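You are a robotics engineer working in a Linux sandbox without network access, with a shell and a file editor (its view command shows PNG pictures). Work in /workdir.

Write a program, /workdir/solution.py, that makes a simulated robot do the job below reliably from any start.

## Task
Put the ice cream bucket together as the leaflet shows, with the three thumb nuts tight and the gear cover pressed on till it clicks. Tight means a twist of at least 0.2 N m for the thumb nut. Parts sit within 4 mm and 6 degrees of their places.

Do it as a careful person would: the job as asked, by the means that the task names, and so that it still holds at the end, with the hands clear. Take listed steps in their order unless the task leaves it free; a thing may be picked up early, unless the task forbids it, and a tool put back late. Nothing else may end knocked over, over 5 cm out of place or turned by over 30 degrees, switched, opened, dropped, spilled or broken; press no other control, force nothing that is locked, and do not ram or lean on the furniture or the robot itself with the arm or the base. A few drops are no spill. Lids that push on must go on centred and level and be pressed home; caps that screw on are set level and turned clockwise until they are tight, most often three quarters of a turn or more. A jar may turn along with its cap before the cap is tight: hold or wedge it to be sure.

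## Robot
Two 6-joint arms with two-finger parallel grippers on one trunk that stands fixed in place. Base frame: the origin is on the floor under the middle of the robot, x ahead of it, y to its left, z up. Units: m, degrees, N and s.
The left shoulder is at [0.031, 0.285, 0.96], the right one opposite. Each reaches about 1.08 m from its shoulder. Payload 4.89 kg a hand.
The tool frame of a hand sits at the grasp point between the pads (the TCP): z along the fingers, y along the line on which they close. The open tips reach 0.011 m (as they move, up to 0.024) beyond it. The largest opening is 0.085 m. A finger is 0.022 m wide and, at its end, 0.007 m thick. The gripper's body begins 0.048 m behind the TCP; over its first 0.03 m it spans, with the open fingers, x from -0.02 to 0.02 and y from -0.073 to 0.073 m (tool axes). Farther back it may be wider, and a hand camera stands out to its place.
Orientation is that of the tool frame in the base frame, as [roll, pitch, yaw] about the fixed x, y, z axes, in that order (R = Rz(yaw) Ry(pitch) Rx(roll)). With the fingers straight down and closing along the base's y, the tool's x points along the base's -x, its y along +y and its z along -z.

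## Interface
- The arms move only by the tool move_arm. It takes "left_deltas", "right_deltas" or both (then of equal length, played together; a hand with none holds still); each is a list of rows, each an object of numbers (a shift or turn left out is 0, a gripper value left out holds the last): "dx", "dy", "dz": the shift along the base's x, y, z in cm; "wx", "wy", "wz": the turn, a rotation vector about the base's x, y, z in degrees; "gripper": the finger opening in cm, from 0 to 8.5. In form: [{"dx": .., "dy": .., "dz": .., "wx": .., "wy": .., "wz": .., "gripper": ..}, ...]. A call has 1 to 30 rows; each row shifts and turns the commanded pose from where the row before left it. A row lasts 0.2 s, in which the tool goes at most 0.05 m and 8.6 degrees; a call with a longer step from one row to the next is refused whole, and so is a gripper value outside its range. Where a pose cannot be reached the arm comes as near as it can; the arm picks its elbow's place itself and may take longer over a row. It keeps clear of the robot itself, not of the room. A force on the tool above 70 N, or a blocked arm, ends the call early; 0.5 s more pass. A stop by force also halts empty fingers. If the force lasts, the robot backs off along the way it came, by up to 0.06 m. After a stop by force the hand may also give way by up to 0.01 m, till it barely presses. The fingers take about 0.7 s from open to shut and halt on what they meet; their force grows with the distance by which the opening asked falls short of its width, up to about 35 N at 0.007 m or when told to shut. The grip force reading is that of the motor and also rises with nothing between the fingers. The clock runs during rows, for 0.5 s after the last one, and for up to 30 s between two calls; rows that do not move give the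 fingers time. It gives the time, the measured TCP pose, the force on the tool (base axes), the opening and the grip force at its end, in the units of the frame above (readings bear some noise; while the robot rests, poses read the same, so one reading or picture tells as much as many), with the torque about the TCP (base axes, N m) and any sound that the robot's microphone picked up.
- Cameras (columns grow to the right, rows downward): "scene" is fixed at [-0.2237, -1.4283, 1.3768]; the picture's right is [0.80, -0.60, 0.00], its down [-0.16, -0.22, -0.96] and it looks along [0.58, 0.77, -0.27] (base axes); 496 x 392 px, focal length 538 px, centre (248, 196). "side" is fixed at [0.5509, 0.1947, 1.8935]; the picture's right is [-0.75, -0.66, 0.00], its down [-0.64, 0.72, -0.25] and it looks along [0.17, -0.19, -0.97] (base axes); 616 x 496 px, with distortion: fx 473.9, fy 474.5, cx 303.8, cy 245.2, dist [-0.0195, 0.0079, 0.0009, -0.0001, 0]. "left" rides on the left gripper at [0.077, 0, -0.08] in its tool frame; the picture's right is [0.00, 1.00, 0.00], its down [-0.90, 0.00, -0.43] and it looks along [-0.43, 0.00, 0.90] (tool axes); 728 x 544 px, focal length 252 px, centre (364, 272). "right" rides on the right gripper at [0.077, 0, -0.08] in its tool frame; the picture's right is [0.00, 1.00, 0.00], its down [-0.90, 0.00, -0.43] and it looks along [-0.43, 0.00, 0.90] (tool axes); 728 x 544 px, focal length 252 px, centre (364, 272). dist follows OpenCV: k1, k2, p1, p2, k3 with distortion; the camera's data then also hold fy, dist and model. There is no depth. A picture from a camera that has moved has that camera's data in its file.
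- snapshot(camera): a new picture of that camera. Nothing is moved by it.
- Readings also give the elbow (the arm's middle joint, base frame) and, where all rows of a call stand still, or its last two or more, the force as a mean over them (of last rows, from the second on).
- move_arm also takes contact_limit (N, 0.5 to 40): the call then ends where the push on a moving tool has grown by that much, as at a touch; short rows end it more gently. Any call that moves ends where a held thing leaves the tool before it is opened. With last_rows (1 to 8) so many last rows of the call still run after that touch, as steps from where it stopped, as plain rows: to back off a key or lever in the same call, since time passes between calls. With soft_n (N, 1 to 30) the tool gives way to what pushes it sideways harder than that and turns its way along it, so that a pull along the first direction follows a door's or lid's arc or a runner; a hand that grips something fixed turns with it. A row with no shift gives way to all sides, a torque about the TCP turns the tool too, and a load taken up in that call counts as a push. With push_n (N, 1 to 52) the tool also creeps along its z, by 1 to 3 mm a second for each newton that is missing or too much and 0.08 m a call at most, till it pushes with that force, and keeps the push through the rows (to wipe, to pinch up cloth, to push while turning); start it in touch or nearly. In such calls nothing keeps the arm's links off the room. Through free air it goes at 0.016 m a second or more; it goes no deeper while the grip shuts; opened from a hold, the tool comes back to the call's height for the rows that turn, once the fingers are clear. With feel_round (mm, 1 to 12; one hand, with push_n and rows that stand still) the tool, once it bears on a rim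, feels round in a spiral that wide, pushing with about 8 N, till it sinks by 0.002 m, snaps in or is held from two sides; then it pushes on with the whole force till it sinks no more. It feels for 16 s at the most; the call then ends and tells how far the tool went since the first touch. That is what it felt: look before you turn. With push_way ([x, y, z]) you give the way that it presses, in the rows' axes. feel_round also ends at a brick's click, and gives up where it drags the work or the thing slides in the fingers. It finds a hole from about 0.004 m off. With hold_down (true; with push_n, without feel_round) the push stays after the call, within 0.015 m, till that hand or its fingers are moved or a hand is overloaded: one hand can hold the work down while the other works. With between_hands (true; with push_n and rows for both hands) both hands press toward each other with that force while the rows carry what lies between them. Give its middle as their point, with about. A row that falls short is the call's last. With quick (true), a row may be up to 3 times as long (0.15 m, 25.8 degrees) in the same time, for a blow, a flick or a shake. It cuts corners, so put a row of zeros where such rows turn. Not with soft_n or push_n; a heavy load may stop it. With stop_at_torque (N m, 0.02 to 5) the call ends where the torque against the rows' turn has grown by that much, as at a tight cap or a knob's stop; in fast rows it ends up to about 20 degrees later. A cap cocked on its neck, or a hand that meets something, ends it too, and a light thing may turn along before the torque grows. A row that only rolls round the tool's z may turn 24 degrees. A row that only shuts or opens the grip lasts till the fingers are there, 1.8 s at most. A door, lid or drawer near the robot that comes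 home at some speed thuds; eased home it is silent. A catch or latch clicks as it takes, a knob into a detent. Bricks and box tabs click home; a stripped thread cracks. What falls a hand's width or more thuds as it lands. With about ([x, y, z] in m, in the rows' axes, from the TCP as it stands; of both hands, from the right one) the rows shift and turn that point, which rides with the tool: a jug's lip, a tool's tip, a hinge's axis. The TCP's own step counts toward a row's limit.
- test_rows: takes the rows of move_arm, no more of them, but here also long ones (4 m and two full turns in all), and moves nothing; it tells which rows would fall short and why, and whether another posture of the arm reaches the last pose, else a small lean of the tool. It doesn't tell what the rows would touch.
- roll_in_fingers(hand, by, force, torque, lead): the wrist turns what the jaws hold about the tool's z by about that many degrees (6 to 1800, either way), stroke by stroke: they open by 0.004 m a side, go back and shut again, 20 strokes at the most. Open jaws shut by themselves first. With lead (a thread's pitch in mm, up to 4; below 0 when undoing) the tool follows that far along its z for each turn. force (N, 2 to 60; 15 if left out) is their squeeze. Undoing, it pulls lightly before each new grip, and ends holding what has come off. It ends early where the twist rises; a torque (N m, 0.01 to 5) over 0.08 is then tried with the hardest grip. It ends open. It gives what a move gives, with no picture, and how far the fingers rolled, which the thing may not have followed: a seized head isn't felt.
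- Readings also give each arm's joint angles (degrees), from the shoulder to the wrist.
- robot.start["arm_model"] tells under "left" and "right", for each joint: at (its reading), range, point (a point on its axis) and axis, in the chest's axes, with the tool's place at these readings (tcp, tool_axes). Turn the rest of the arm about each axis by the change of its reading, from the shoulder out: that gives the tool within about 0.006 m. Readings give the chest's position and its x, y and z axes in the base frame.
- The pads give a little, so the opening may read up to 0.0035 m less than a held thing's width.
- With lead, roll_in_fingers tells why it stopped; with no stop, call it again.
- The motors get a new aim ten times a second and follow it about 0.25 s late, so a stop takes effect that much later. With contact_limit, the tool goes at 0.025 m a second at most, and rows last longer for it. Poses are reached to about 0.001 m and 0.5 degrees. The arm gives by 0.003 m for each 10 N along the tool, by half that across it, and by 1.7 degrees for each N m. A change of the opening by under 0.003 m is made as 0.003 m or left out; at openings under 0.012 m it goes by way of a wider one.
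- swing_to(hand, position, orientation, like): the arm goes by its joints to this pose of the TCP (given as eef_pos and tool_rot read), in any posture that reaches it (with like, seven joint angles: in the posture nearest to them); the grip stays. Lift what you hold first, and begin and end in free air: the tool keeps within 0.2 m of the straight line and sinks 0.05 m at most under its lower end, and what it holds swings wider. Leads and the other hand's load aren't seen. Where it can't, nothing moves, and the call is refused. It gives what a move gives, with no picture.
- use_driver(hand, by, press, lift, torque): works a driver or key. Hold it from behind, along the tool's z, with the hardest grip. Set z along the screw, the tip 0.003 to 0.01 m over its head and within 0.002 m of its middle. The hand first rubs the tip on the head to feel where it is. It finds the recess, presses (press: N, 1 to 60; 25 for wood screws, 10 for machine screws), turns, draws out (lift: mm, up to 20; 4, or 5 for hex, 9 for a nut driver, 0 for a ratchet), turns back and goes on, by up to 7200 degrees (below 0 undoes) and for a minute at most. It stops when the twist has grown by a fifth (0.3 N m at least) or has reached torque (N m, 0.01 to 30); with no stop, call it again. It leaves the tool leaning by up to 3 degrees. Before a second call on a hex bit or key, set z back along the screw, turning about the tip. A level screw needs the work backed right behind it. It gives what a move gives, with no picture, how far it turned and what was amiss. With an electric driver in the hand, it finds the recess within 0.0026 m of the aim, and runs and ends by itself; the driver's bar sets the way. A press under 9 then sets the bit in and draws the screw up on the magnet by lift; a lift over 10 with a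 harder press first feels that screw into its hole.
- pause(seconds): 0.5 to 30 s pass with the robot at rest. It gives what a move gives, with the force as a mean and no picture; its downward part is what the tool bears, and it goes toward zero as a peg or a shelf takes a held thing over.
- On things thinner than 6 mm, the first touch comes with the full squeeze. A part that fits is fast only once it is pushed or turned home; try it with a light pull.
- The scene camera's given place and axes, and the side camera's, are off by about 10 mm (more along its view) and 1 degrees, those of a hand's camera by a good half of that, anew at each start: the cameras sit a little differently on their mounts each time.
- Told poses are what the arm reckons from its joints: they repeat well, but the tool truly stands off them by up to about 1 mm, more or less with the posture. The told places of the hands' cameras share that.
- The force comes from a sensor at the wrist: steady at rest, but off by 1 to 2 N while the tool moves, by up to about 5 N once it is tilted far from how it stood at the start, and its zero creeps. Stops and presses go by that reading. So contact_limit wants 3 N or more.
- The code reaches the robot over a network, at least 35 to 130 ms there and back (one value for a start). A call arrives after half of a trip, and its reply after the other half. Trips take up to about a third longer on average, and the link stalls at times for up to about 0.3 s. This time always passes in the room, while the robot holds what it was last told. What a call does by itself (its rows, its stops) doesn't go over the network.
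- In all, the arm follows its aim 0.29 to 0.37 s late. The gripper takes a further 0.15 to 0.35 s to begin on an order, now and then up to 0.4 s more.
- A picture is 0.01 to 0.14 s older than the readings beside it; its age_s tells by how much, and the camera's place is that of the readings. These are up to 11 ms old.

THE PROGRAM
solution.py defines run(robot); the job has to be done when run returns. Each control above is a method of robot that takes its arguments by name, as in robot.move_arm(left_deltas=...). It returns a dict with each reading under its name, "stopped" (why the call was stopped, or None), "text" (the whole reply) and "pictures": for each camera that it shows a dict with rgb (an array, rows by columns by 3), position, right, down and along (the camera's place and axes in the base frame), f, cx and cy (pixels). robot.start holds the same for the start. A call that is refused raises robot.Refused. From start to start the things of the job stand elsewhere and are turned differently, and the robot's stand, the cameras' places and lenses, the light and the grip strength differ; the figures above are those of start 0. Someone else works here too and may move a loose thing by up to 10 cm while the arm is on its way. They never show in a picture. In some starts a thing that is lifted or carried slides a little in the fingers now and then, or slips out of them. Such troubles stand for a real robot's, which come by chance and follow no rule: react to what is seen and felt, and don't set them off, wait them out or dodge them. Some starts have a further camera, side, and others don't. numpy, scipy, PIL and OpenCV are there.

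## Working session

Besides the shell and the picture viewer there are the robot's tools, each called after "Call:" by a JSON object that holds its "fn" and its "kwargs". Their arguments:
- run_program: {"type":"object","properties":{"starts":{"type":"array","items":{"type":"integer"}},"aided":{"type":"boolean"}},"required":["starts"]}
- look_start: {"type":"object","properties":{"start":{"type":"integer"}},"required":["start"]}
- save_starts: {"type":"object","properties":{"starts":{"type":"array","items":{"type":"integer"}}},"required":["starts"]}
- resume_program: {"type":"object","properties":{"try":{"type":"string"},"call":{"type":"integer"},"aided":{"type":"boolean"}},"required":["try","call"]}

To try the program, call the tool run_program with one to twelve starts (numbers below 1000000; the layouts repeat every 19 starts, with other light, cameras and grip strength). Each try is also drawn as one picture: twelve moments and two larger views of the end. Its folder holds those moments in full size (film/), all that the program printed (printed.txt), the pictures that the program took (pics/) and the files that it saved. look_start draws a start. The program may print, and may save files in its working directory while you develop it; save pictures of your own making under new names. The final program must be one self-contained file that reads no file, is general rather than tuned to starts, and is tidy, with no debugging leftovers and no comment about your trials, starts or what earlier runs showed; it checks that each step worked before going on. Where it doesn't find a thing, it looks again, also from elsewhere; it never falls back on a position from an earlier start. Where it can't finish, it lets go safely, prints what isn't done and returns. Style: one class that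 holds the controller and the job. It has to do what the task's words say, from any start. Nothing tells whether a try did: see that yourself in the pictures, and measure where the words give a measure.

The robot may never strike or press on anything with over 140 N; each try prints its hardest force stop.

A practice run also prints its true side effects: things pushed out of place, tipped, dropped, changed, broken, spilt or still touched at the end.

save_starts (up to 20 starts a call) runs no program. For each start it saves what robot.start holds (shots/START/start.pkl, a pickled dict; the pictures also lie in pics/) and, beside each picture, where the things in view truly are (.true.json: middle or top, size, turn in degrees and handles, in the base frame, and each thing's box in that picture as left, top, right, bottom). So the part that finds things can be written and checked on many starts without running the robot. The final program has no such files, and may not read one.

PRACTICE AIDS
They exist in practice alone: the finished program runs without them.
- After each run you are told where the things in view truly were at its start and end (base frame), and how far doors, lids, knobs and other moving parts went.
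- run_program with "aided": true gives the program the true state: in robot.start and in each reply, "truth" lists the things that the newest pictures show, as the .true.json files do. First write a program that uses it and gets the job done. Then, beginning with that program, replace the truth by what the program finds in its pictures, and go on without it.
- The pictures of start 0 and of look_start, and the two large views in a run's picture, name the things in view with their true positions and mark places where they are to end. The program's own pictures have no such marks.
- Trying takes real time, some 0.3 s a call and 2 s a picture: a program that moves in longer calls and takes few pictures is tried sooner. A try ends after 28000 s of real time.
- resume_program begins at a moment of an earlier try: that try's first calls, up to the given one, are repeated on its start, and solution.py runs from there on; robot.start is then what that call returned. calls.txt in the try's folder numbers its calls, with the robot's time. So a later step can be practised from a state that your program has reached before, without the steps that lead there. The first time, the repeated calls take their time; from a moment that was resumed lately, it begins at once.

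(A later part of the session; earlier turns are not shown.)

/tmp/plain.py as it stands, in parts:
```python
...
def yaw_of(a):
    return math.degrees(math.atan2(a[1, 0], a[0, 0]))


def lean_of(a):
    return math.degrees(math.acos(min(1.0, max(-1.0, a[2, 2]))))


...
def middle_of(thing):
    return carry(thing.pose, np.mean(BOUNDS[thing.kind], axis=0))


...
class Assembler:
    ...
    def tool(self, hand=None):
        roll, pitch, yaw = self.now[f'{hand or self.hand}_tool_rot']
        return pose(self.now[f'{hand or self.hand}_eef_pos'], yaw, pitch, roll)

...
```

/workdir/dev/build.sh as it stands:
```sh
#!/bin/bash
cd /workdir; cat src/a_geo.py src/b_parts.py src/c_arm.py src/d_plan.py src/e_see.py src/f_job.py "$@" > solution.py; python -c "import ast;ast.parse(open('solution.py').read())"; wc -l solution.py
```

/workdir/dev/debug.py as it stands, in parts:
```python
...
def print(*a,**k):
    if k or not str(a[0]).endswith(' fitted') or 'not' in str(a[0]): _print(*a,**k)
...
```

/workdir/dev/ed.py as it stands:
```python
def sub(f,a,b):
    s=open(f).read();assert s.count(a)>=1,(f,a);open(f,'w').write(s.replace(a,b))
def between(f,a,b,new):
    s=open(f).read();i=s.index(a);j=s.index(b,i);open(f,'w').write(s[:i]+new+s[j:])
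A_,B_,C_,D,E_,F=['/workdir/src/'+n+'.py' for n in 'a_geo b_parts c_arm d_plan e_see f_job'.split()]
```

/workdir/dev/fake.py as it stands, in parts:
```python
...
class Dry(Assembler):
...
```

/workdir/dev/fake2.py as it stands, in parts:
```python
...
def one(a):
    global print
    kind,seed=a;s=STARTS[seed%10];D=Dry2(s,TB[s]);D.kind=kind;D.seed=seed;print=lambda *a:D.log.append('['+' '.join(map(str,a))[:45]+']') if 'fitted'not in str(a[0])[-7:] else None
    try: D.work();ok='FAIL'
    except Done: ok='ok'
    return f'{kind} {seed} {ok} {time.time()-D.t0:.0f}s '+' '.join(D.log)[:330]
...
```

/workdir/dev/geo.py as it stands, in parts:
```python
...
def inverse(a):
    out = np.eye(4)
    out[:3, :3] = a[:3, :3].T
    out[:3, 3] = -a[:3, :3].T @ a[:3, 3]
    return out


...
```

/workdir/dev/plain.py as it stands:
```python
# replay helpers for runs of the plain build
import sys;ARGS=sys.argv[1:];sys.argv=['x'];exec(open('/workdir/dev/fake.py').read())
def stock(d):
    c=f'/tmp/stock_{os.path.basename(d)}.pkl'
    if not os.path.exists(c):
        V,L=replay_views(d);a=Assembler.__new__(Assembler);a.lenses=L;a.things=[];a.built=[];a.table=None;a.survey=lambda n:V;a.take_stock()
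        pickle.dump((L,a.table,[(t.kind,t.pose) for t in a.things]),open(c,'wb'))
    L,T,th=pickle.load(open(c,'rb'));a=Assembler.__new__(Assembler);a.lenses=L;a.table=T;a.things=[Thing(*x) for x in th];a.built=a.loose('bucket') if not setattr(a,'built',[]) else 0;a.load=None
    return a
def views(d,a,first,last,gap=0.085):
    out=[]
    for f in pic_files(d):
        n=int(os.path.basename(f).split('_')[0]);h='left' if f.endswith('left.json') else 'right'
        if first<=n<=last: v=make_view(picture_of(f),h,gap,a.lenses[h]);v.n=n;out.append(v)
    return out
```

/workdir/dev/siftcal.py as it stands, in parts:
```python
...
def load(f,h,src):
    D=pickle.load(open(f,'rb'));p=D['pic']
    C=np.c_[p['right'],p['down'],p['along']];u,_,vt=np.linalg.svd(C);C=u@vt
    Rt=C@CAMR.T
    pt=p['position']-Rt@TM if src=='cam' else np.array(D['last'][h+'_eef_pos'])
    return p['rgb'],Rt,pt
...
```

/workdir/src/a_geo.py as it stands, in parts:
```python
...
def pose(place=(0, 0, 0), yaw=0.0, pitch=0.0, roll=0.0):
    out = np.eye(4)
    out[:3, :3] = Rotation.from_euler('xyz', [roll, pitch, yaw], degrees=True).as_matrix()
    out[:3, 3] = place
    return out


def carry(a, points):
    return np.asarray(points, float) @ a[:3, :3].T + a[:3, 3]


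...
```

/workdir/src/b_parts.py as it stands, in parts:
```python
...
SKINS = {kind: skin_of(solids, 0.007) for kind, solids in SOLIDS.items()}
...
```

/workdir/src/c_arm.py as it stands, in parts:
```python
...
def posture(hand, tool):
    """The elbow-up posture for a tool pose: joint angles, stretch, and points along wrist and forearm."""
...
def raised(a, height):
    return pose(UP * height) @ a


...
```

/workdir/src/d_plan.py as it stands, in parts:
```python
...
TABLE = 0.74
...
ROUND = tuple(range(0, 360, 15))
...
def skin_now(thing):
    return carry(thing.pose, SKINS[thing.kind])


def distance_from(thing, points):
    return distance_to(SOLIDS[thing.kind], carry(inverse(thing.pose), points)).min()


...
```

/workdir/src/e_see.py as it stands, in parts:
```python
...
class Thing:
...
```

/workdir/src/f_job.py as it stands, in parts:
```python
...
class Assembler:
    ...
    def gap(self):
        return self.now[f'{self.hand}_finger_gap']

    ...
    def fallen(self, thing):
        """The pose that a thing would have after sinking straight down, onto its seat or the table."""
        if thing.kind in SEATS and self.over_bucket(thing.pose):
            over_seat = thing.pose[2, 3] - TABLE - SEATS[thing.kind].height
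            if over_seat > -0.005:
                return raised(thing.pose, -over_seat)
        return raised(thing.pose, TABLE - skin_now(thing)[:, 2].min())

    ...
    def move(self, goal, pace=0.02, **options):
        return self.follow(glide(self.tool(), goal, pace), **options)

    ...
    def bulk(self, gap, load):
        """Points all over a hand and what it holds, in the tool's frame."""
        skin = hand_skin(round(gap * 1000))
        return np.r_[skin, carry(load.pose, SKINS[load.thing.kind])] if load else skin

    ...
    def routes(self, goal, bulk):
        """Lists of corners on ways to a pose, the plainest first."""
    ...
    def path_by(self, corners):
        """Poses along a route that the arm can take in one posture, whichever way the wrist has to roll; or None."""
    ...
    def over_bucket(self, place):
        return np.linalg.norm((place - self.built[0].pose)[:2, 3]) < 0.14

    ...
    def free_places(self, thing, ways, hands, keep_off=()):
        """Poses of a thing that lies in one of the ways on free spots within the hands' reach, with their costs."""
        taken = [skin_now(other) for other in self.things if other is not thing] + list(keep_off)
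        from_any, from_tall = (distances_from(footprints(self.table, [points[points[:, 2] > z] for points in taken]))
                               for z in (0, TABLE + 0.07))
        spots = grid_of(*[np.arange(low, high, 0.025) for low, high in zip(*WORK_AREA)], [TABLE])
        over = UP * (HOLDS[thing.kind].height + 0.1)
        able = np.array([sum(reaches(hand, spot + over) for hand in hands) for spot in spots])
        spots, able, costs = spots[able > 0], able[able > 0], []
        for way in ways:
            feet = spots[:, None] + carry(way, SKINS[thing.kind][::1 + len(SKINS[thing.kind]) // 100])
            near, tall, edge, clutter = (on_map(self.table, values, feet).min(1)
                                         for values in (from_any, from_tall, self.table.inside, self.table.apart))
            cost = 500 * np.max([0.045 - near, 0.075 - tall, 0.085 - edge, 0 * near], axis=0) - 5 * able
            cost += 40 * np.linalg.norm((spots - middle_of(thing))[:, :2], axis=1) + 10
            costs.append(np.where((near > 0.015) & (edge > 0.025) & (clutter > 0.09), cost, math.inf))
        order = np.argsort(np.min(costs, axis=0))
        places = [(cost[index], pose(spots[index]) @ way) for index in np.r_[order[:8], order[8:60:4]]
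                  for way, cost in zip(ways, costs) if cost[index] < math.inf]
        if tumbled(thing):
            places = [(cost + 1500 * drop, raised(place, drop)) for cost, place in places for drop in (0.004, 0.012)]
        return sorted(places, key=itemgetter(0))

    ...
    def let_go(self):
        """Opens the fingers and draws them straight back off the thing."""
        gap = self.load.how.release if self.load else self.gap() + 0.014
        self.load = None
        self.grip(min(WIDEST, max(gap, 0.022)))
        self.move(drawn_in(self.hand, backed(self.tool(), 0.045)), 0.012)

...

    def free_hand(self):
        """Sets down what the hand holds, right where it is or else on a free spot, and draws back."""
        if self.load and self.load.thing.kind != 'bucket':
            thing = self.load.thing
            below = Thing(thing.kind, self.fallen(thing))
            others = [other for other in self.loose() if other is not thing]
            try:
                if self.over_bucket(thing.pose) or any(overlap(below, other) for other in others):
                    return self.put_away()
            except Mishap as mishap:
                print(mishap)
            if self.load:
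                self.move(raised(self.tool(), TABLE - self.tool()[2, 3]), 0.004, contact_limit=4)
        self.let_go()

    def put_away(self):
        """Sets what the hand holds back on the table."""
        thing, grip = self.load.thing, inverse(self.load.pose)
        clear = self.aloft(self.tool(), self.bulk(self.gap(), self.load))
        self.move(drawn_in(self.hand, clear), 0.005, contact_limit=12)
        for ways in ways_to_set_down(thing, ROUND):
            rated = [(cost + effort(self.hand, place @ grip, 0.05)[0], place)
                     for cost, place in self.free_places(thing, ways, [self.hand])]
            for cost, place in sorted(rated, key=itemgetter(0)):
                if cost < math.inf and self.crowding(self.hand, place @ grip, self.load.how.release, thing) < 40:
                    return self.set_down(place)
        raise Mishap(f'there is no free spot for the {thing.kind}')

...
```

View /workdir/runs/023_start118/film.png

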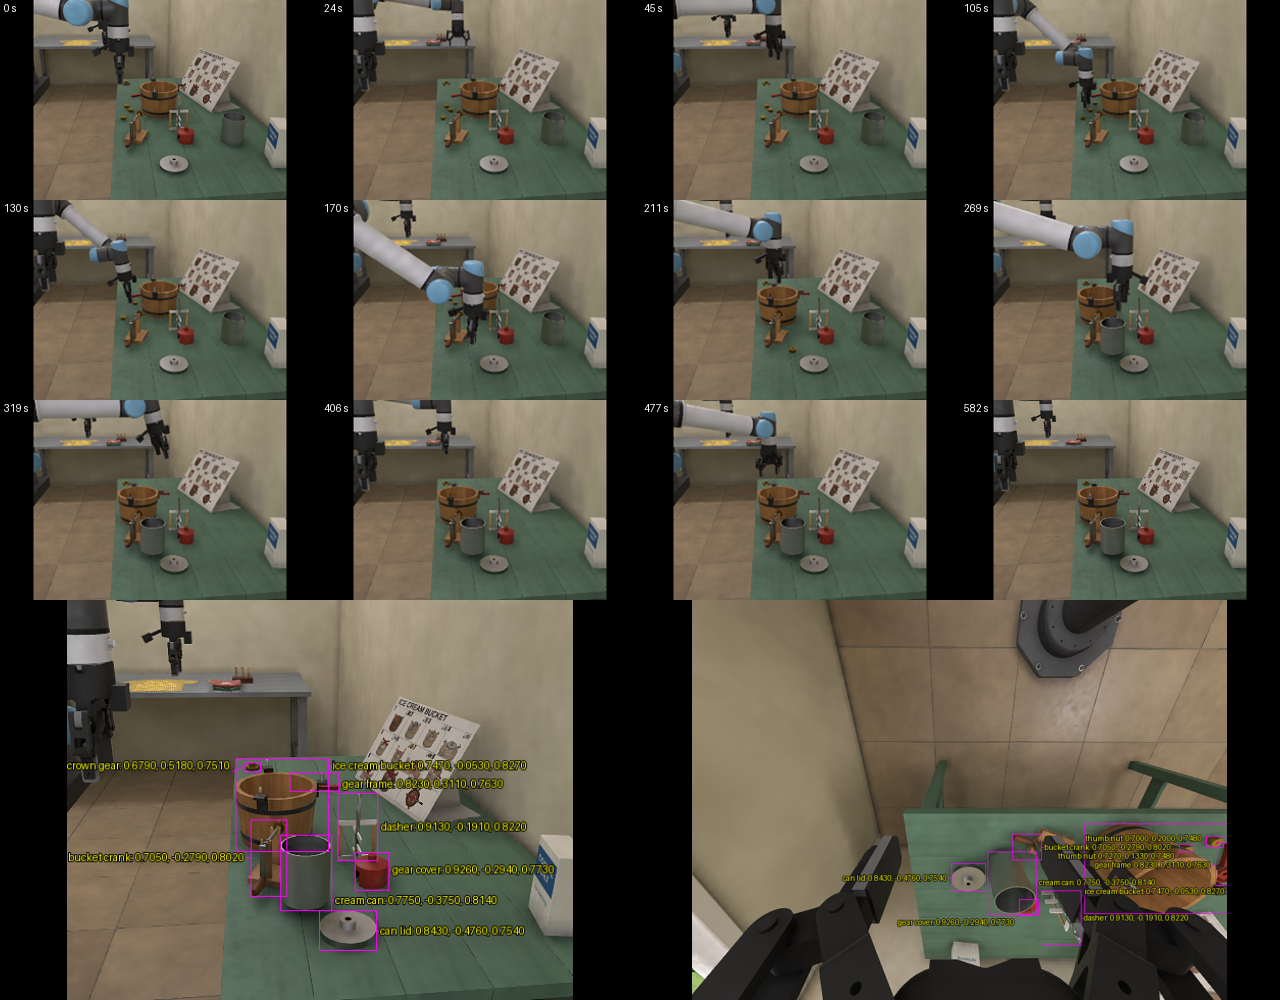

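```bash
cd /workdir; cat > /tmp/ls118.py <<'E'
exec(open('/workdir/dev/plain.py').read())
d=ARGS[0];a=stock(d)
print([(t.kind,middle_of(t).round(3).tolist()) for t in a.things])
for v in views(d,a,int(ARGS[1]),int(ARGS[2])): print(v.n,v.hand,v.tool[:3,3].round(3),round(lean_of(v.tool)),round(yaw_of(v.tool)))
E
python /tmp/ls118.py runs/023_start118 30 170
```

```text
[('bucket', [0.863, 0.031, 0.827]), ('frame', [0.825, 0.313, 0.762]), ('rest', [0.716, -0.25, 0.792]), ('can', [1.127, -0.315, 0.797]), ('lid', [0.843, -0.477, 0.754]), ('cover', [0.926, -0.295, 0.772]), ('dasher', [0.913, -0.192, 0.822]), ('gear', [0.681, 0.52, 0.751]), ('nut', [0.659, -0.06, 0.748]), ('nut', [0.701, 0.035, 0.748]), ('nut', [0.68, 0.095, 0.748]), ('crank', [0.705, -0.28, 0.801])]
31 right [ 0.72 -0.02  1.05] 180 -160
33 right [ 0.76 -0.18  1.03] 180 100
36 right [ 0.76 -0.4   1.03] 170 -90
38 right [ 0.8  -0.25  1.05] 180 -30
42 left [0.68 0.1  0.96] 180 165
45 left [0.68 0.1  0.82] 180 165
47 left [0.68 0.1  0.77] 180 165
51 left [0.68 0.1  0.81] 180 165
53 left [0.65 0.11 0.95] 180 165
56 left [0.68 0.13 0.95] 180 93
58 left [0.69 0.04 0.96] 170 -180
61 left [0.69 0.04 0.82] 170 -180
63 left [0.7  0.04 0.77] 170 180
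67 left [0.7  0.04 0.82] 170 180
69 left [0.7  0.2  0.81] 171 180
75 left [0.69 0.2  0.81] 171 180
79 right [ 0.66 -0.06  0.96] 180 -165
81 right [ 0.66 -0.06  0.82] 180 -165
84 right [ 0.66 -0.06  0.77] 180 -165
87 right [ 0.66 -0.06  0.82] 180 -165
90 right [ 0.77 -0.38  0.81] 180 165
95 right [ 0.77 -0.38  0.81] 180 165
98 right [ 0.78 -0.03  0.96] 180 131
100 right [ 0.78 -0.03  0.94] 180 131
102 right [ 0.78 -0.03  0.89] 180 131
109 right [ 0.66 -0.11  0.93] 180 131
111 right [ 0.72 -0.03  0.95] 180 131
114 right [ 0.72 -0.07  0.95] 180 -157
116 right [ 1.06 -0.3   0.98] 130 -149
118 right [ 1.06 -0.3   0.89] 130 -150
121 right [ 1.09 -0.28  0.86] 130 -150
124 right [ 1.09 -0.28  0.91] 130 -151
126 right [ 0.75 -0.34  0.9 ] 130 -166
133 right [ 0.72 -0.34  0.91] 129 -166
135 right [ 0.74 -0.38  0.95] 180 -166
137 right [ 0.76 -0.35  0.95] 180 122
140 right [ 0.8  -0.35  0.95] 180 50
143 right [ 0.77 -0.41  0.95] 180 -94
146 right [ 0.81 -0.39  0.95] 180 -22
149 left [0.6  0.35 1.12] 180 -180
152 left [0.84 0.42 1.08] 170 -180
154 left [0.84 0.12 1.08] 165 165
156 left [0.72 0.02 1.05] 180 160
158 left [0.76 0.18 1.03] 180 -100
161 left [0.76 0.4  1.03] 170 90
163 left [0.8  0.25 1.05] 180 30
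166 right [ 0.6  -0.35  1.12] 180 180
168 right [ 0.84 -0.42  1.08] 170 180
```

```bash
cd /workdir; cat > /tmp/t.py <<'E'
import sys;sys.argv=['x'];exec(open('/workdir/dev/fake.py').read())
for k in ('can','lid','frame','cover','dasher','gear'):
    P=SKINS[k][::1+len(SKINS[k])//100];print(k,len(SKINS[k]),np.sort(np.hypot(*P[:,:2].T))[:6].round(3),np.sort(np.hypot(*SKINS[k][:,:2].T))[:3].round(3))
E
python /tmp/t.py; sed -n '/^def skin_of/,/^def /p' src/a_geo.py; sed -n '/^def distance_to/,/^def /p' src/a_geo.py
```

```text
can 936 [0.04 0.04 0.04 0.04 0.04 0.04] [0.04 0.04 0.04]
lid 221 [0.01 0.01 0.01 0.01 0.01 0.01] [0.01 0.01 0.01]
frame 950 [0.03 0.03 0.03 0.03 0.03 0.03] [0.03 0.03 0.03]
cover 336 [0.01 0.01 0.01 0.01 0.01 0.01] [0.01 0.01 0.01]
dasher 720 [0.   0.   0.   0.01 0.01 0.01] [0. 0. 0.]
gear 106 [0.01 0.01 0.01 0.01 0.01 0.01] [0.01 0.01 0.01]
def skin_of(solids, spacing):
    """Points all over the solids' surfaces."""
    points = []
    for solid in solids:
        if solid.half is not None:
            steps = [np.linspace(-1, 1, 2 + int(2 * half / spacing)) for half in solid.half]
            grid = np.stack(np.meshgrid(*steps), -1).reshape(-1, 3)
            own = grid[abs(grid).max(1) == 1] * solid.half
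        else:
            angle, share = np.meshgrid(2 * np.pi * stations(2 * np.pi * solid.radius.max() + 4 * spacing, spacing),
                                       np.linspace(0, 1, 2 + int(solid.length / spacing)))
            radius = np.interp(share, [0, 1], solid.radius)
            own = np.stack([radius * np.cos(angle), radius * np.sin(angle), share * solid.length], -1).reshape(-1, 3)
        points.append(carry(solid.frame, own))
    points = np.concatenate(points)
    return points[distance_to(solids, points) > -0.0005]
def distance_to(solids, points):
    """How far each point lies outside the nearest of the solids (below zero: inside)."""
    best = np.full(len(points), np.inf)
    for solid in solids:
        p = (points - solid.frame[:3, 3]) @ solid.frame[:3, :3]
        if solid.half is not None:
            over = abs(p) - solid.half
        else:
            share, r = np.clip(p[:, 2] / solid.length, 0, 1), np.hypot(p[:, 0], p[:, 1])
            radial = r - np.interp(share, [0, 1], solid.radius)
            if solid.bore[0]:
                radial = np.maximum(radial, np.interp(share, [0, 1], solid.bore) - r)
            over = np.c_[radial, abs(p[:, 2] - solid.length / 2) - solid.length / 2]
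        best = np.minimum(best, np.linalg.norm(np.maximum(over, 0), axis=1) + np.minimum(over.max(1), 0))
    return best


def stations(length, spacing):
```

```bash
cd /workdir; python - <<'E'
exec(open('dev/ed.py').read())
sub(F,"""            feet = spots[:, None] + carry(way, SKINS[thing.kind][::1 + len(SKINS[thing.kind]) // 100])
""","""            skin = carry(way, SKINS[thing.kind][::1 + len(SKINS[thing.kind]) // 100])
            feet = spots[:, None] + np.r_[skin, skin[::3] / 2, skin[::9] / 10]
""")
between(F,"    def free_hand(self):","    def put_away(self):",'''    def free_hand(self):
        """Sets down what the hand holds, right where it is or else on a free spot, and draws back."""
        if self.load and self.load.thing.kind != 'bucket':
            thing = self.load.thing
            below = Thing(thing.kind, self.fallen(thing))
            in_way = [other for other in self.things if other is not thing and distance_from(below, skin_now(other)) < 0]
            try:
                if self.over_bucket(thing.pose) or in_way or not self.lower():
                    return self.put_away()
            except Mishap as mishap:
                print(mishap)
                if self.load:
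                    self.lower()
        self.let_go()

    def lower(self):
        """Lowers the load till it bears on something; tells whether that is the table."""
        self.move(raised(self.tool(), TABLE - self.tool()[2, 3]), 0.004, contact_limit=4)
        return skin_now(self.load.thing)[:, 2].min() < TABLE + 0.009

''')
sub(F,"""        thing, grip = self.load.thing, inverse(self.load.pose)
        clear =""","""        thing, grip, here = self.load.thing, inverse(self.load.pose), skin_now(self.load.thing)
        clear =""")
sub(F,"self.free_places(thing, ways, [self.hand])]","self.free_places(thing, ways, [self.hand], [here])]")
E
awk 'length>120{print FILENAME": "FNR": "$0}' src/*.py
```

```text
src/f_job.py: 616:             in_way = [other for other in self.things if other is not thing and distance_from(below, skin_now(other)) < 0]
```

```bash
cd /workdir; python - <<'E'
exec(open('dev/ed.py').read())
sub(F,"""            in_way = [other for other in self.things if other is not thing and distance_from(below, skin_now(other)) < 0]
            try:
                if self.over_bucket(thing.pose) or in_way or not self.lower():""","""            taken = any(distance_from(below, skin_now(other)) < 0 for other in self.things if other is not thing)
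            try:
                if taken or self.over_bucket(thing.pose) or not self.lower():""")
E
cat > /tmp/dbg2.py <<'E'
import sys;A2=sys.argv[1:];sys.argv=['x','0','0']
exec(open('/workdir/dev/fake2.py').read().split("if __name__")[0])
ps=Dry.plan_shift
def plan_shift(self,thing,holds=(),keep_off=(),turns=ROUND,spared=()):
    r=ps(self,thing,holds,keep_off,turns,spared);_p('plan_shift',thing.kind,middle_of(thing).round(2),round(lean_of(thing.pose)),[t.kind for t in spared][:4],r and (r.hand,round(lean_of(thing.pose@r.grip)),round(lean_of(r.goal)),round(lean_of(r.goal@r.grip)),r.goal[:3,3].round(2)));return r
Dry.plan_shift=plan_shift
tr=Dry.travel
def travel(self,goal,gap=None):
    try: tr(self,goal,gap)
    except Mishap:
        _p('NO WAY',self.tool()[:3,3].round(2),posture(self.hand,self.tool()).angles.round(),goal[:3,3].round(2),posture(self.hand,goal).angles.round(),[self.path_by(c) is not None for c in self.routes(goal,self.bulk(self.gap(),self.load))].count(True));raise
Dry.travel=travel
_p(one((A2[0],int(A2[1]))))
E
python /tmp/dbg2.py dasher 2 > /tmp/a.txt & python /tmp/dbg2.py crank 2 > /tmp/b.txt; wait; cat /tmp/a.txt /tmp/b.txt | cut -c1-220
```

```text
plan_shift nut [ 0.66 -0.06  0.75] 0 [] ('left', 180, 0, 180, array([0.73, 0.18, 0.74]))
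plan_shift nut [0.68 0.1  0.75] 0 [] ('left', 180, 0, 180, array([0.73, 0.43, 0.74]))
plan_shift nut [0.7  0.04 0.75] 0 [] ('right', 170, 0, 170, array([ 0.8 , -0.35,  0.74]))
plan_shift dasher [ 0.85 -0.13  0.77] 90 [] ('right', 149, 0, 80, array([ 0.73, -0.5 ,  0.74]))
NO WAY [ 0.89 -0.11  0.84] [  3.  66.  36.  95.  59. 151.] [ 0.72 -0.52  0.92] [-39.  62.  57.   8.  29. -19.] 0
plan_shift dasher [ 0.85 -0.13  0.73] 90 [] None
plan_shift dasher [ 0.85 -0.13  0.73] 90 ['bucket', 'bucket', 'can'] None
plan_shift dasher [ 0.85 -0.13  0.73] 90 ['cover'] None
plan_shift dasher [ 0.85 -0.13  0.73] 90 ['crank'] None
plan_shift dasher [ 0.85 -0.13  0.73] 90 ['bucket', 'cover', 'bucket', 'can'] None
plan_shift dasher [ 0.85 -0.13  0.73] 90 ['bucket', 'cover', 'crank', 'bucket'] None
plan_shift dasher [ 0.85 -0.13  0.73] 90 ['bucket', 'cover', 'crank', 'nut'] None
dasher 2 FAIL 41s L90@(0.85 -0.13) top 33 | dasher:r31 >(0.73 -0.50) [there is no clear way for the arm; trying aga] [the dasher is out of reach. Not done: dasher,]
plan_shift nut [ 0.66 -0.06  0.75] 0 [] ('left', 180, 0, 180, array([0.73, 0.18, 0.74]))
plan_shift nut [0.68 0.1  0.75] 0 [] ('left', 180, 0, 180, array([0.73, 0.43, 0.74]))
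plan_shift nut [0.7  0.04 0.75] 0 [] ('right', 170, 0, 170, array([ 0.8 , -0.35,  0.74]))
plan_shift crank [ 0.74 -0.3   0.75] 87 [] None
plan_shift crank [ 0.74 -0.3   0.75] 87 ['cover'] None
plan_shift crank [ 0.74 -0.3   0.75] 87 ['bucket', 'bucket', 'can', 'dasher'] None
plan_shift crank [ 0.74 -0.3   0.75] 87 ['cover', 'bucket', 'bucket', 'can'] None
plan_shift crank [ 0.74 -0.3   0.75] 87 ['cover', 'bucket', 'bucket', 'can'] None
plan_shift crank [ 0.74 -0.3   0.75] 87 ['cover', 'bucket', 'bucket', 'can'] None
crank 2 FAIL 34s L87@(0.74 -0.30) top -99 | [the crank is out of reach. Not done: crank, c]
```

```bash
cd /workdir; ls runs | sed 's/_start.*//' | uniq -c | tail -8; cat runs/0{19,20,21,22,23}_*/printed.txt | grep -v "fitted$" | sed 's/^.*!! *//' | grep -E "trying again|looking again|Not done" | sort | uniq -c | sort -rn
```

```text
     12 016
     12 017
     12 018
      1 019
     12 020
     12 021
     12 022
     12 023
     14 the nut slipped out of the fingers; trying again
      8 the frame does not sit right; trying again
      7 the gear slipped out of the fingers; trying again
      6 the cover slipped out of the fingers; trying again
      5 the lid slipped out of the fingers; trying again
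      3 the nut is not where it was; trying again
      3 the crank does not go in; trying again
      2 the nut does not lie as it did; trying again
      2 the lid does not lie as it did; trying again
      2 the dasher does not lie as it did; trying again
      2 the crank slipped out of the fingers; trying again
      2 the crank does not sit right; trying again
      1 the nut is lost. Not done: nut, gear, crank, cover
      1 the nut does not sit right; trying again
      1 the nut does not get tight; trying again
      1 the lid is not where it was; trying again
      1 the frame slipped out of the fingers; trying again
      1 the frame does not lie as it did; trying again
      1 the dasher is not where it was; trying again
      1 the cover is not where it was; trying again
      1 the cover could not be fitted. Not done: cover
      1 the can slipped out of the fingers; trying again
      1 the can met something on its way down; trying again
      1 the can is not where it was; trying again
      1 the can is lost. Not done: can, dasher, lid, frame, nut, nut, nut, gear, crank, cover
      1 the can does not lie as it did; trying again
```

```bash
cd /workdir; awk 'length>120{print FILENAME": "FNR": "$0}' src/*.py; (python dev/fake.py 20 22 23 24 25 > /tmp/a.txt &  python dev/fake.py 26 27 28 29 33 > /tmp/b.txt; wait); cat /tmp/a.txt /tmp/b.txt | cut -c1-200; dev/build.sh; cp solution.py dev/solution_v3.py
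```

```text
20 14s rows 1721 nut:l0 >(0.68 0.25) bucket:r0 pull(-0.10 0.04)->(0.69 -0.02) can:r30 >(0.87 -0.15) can:r0 dasher:r0 lid:r0 frame:l0 nut:l0 nut:l0 nut:l0 gear:l0 crank:r0 (5 views) cover:r0
22 13s rows 1671 bucket:r0 pull(-0.06 0.02)->(0.72 -0.08) can:r30 >(0.92 -0.25) can:r0 dasher:r30 >(0.90 -0.20) dasher:r0 lid:r0 frame:l0 nut:l0 nut:l0 nut:r0 gear:l0 crank:r29 (4 views) cover:r0
23 15s rows 1984 nut:l0 >(0.73 0.18) nut:l0 >(0.73 0.43) nut:r10 >(0.80 -0.35) bucket:r0 pull(-0.12 -0.08)->(0.73 -0.05) can:r50 >(0.72 -0.42) can:r0 dasher:r0 lid:r0 frame:l0 nut:r0 nut:r0 nut:l0 gea
24 10s rows 1637 bucket:r0 pull(-0.04 0.06)->(0.74 -0.04) can:r40 >(0.90 -0.20) can:r0 dasher:r0 lid:r0 frame:l0 nut:r0 nut:l0 nut:l0 gear:l0 crank:r0 (5 views) cover:r0
25 10s rows 1813 nut:l0 >(0.73 0.25) nut:l0 >(0.75 0.13) bucket:r0 pull(-0.10 0.08)->(0.75 -0.06) can:r0 dasher:r0 lid:r10 frame:l0 nut:r0 nut:l0 nut:l0 gear:l0 crank:r0 (5 views) cover:r0
26 14s rows 1780 nut:l0 >(0.73 0.15) bucket:r0 pull(-0.14 0.02)->(0.69 -0.03) can:r0 dasher:r0 lid:r40 >(0.95 -0.35) lid:r0 frame:l0 nut:l0 nut:l0 nut:l0 gear:l0 crank:r29 (5 views) cover:r0
27 12s rows 1892 crank:r29 >(0.92 -0.60) nut:l0 >(0.73 0.13) bucket:r0 pull(-0.12 0.00)->(0.74 -0.06) can:r40 >(0.80 -0.25) can:r0 dasher:r0 lid:r0 frame:l0 nut:r0 nut:l0 nut:l0 gear:l0 crank:r29 (5 v
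28 10s rows 1845 crank:r29 >(0.64 -0.55) nut:l0 >(0.73 0.15) bucket:r0 pull(-0.12 -0.04)->(0.73 -0.07) can:r20 dasher:r0 lid:r10 frame:l0 nut:l0 nut:l0 nut:r0 gear:l0 crank:r29 (5 views) cover:r0
29 10s rows 1797 crank:r19 >(0.68 -0.52) nut:l0 >(0.70 0.35) bucket:r0 pull(-0.14 0.00)->(0.70 -0.01) can:r0 dasher:r0 lid:r0 frame:l0 nut:l0 nut:l0 nut:l0 gear:l0 crank:r29 (5 views) cover:r0
33 11s rows 1621 can:r10 dasher:r0 lid:r0 frame:l0 nut:l20 >(0.90 0.10) nut:l0 nut:l0 nut:r0 gear:l0 crank:r0 (5 views) cover:r0
1894 solution.py
```

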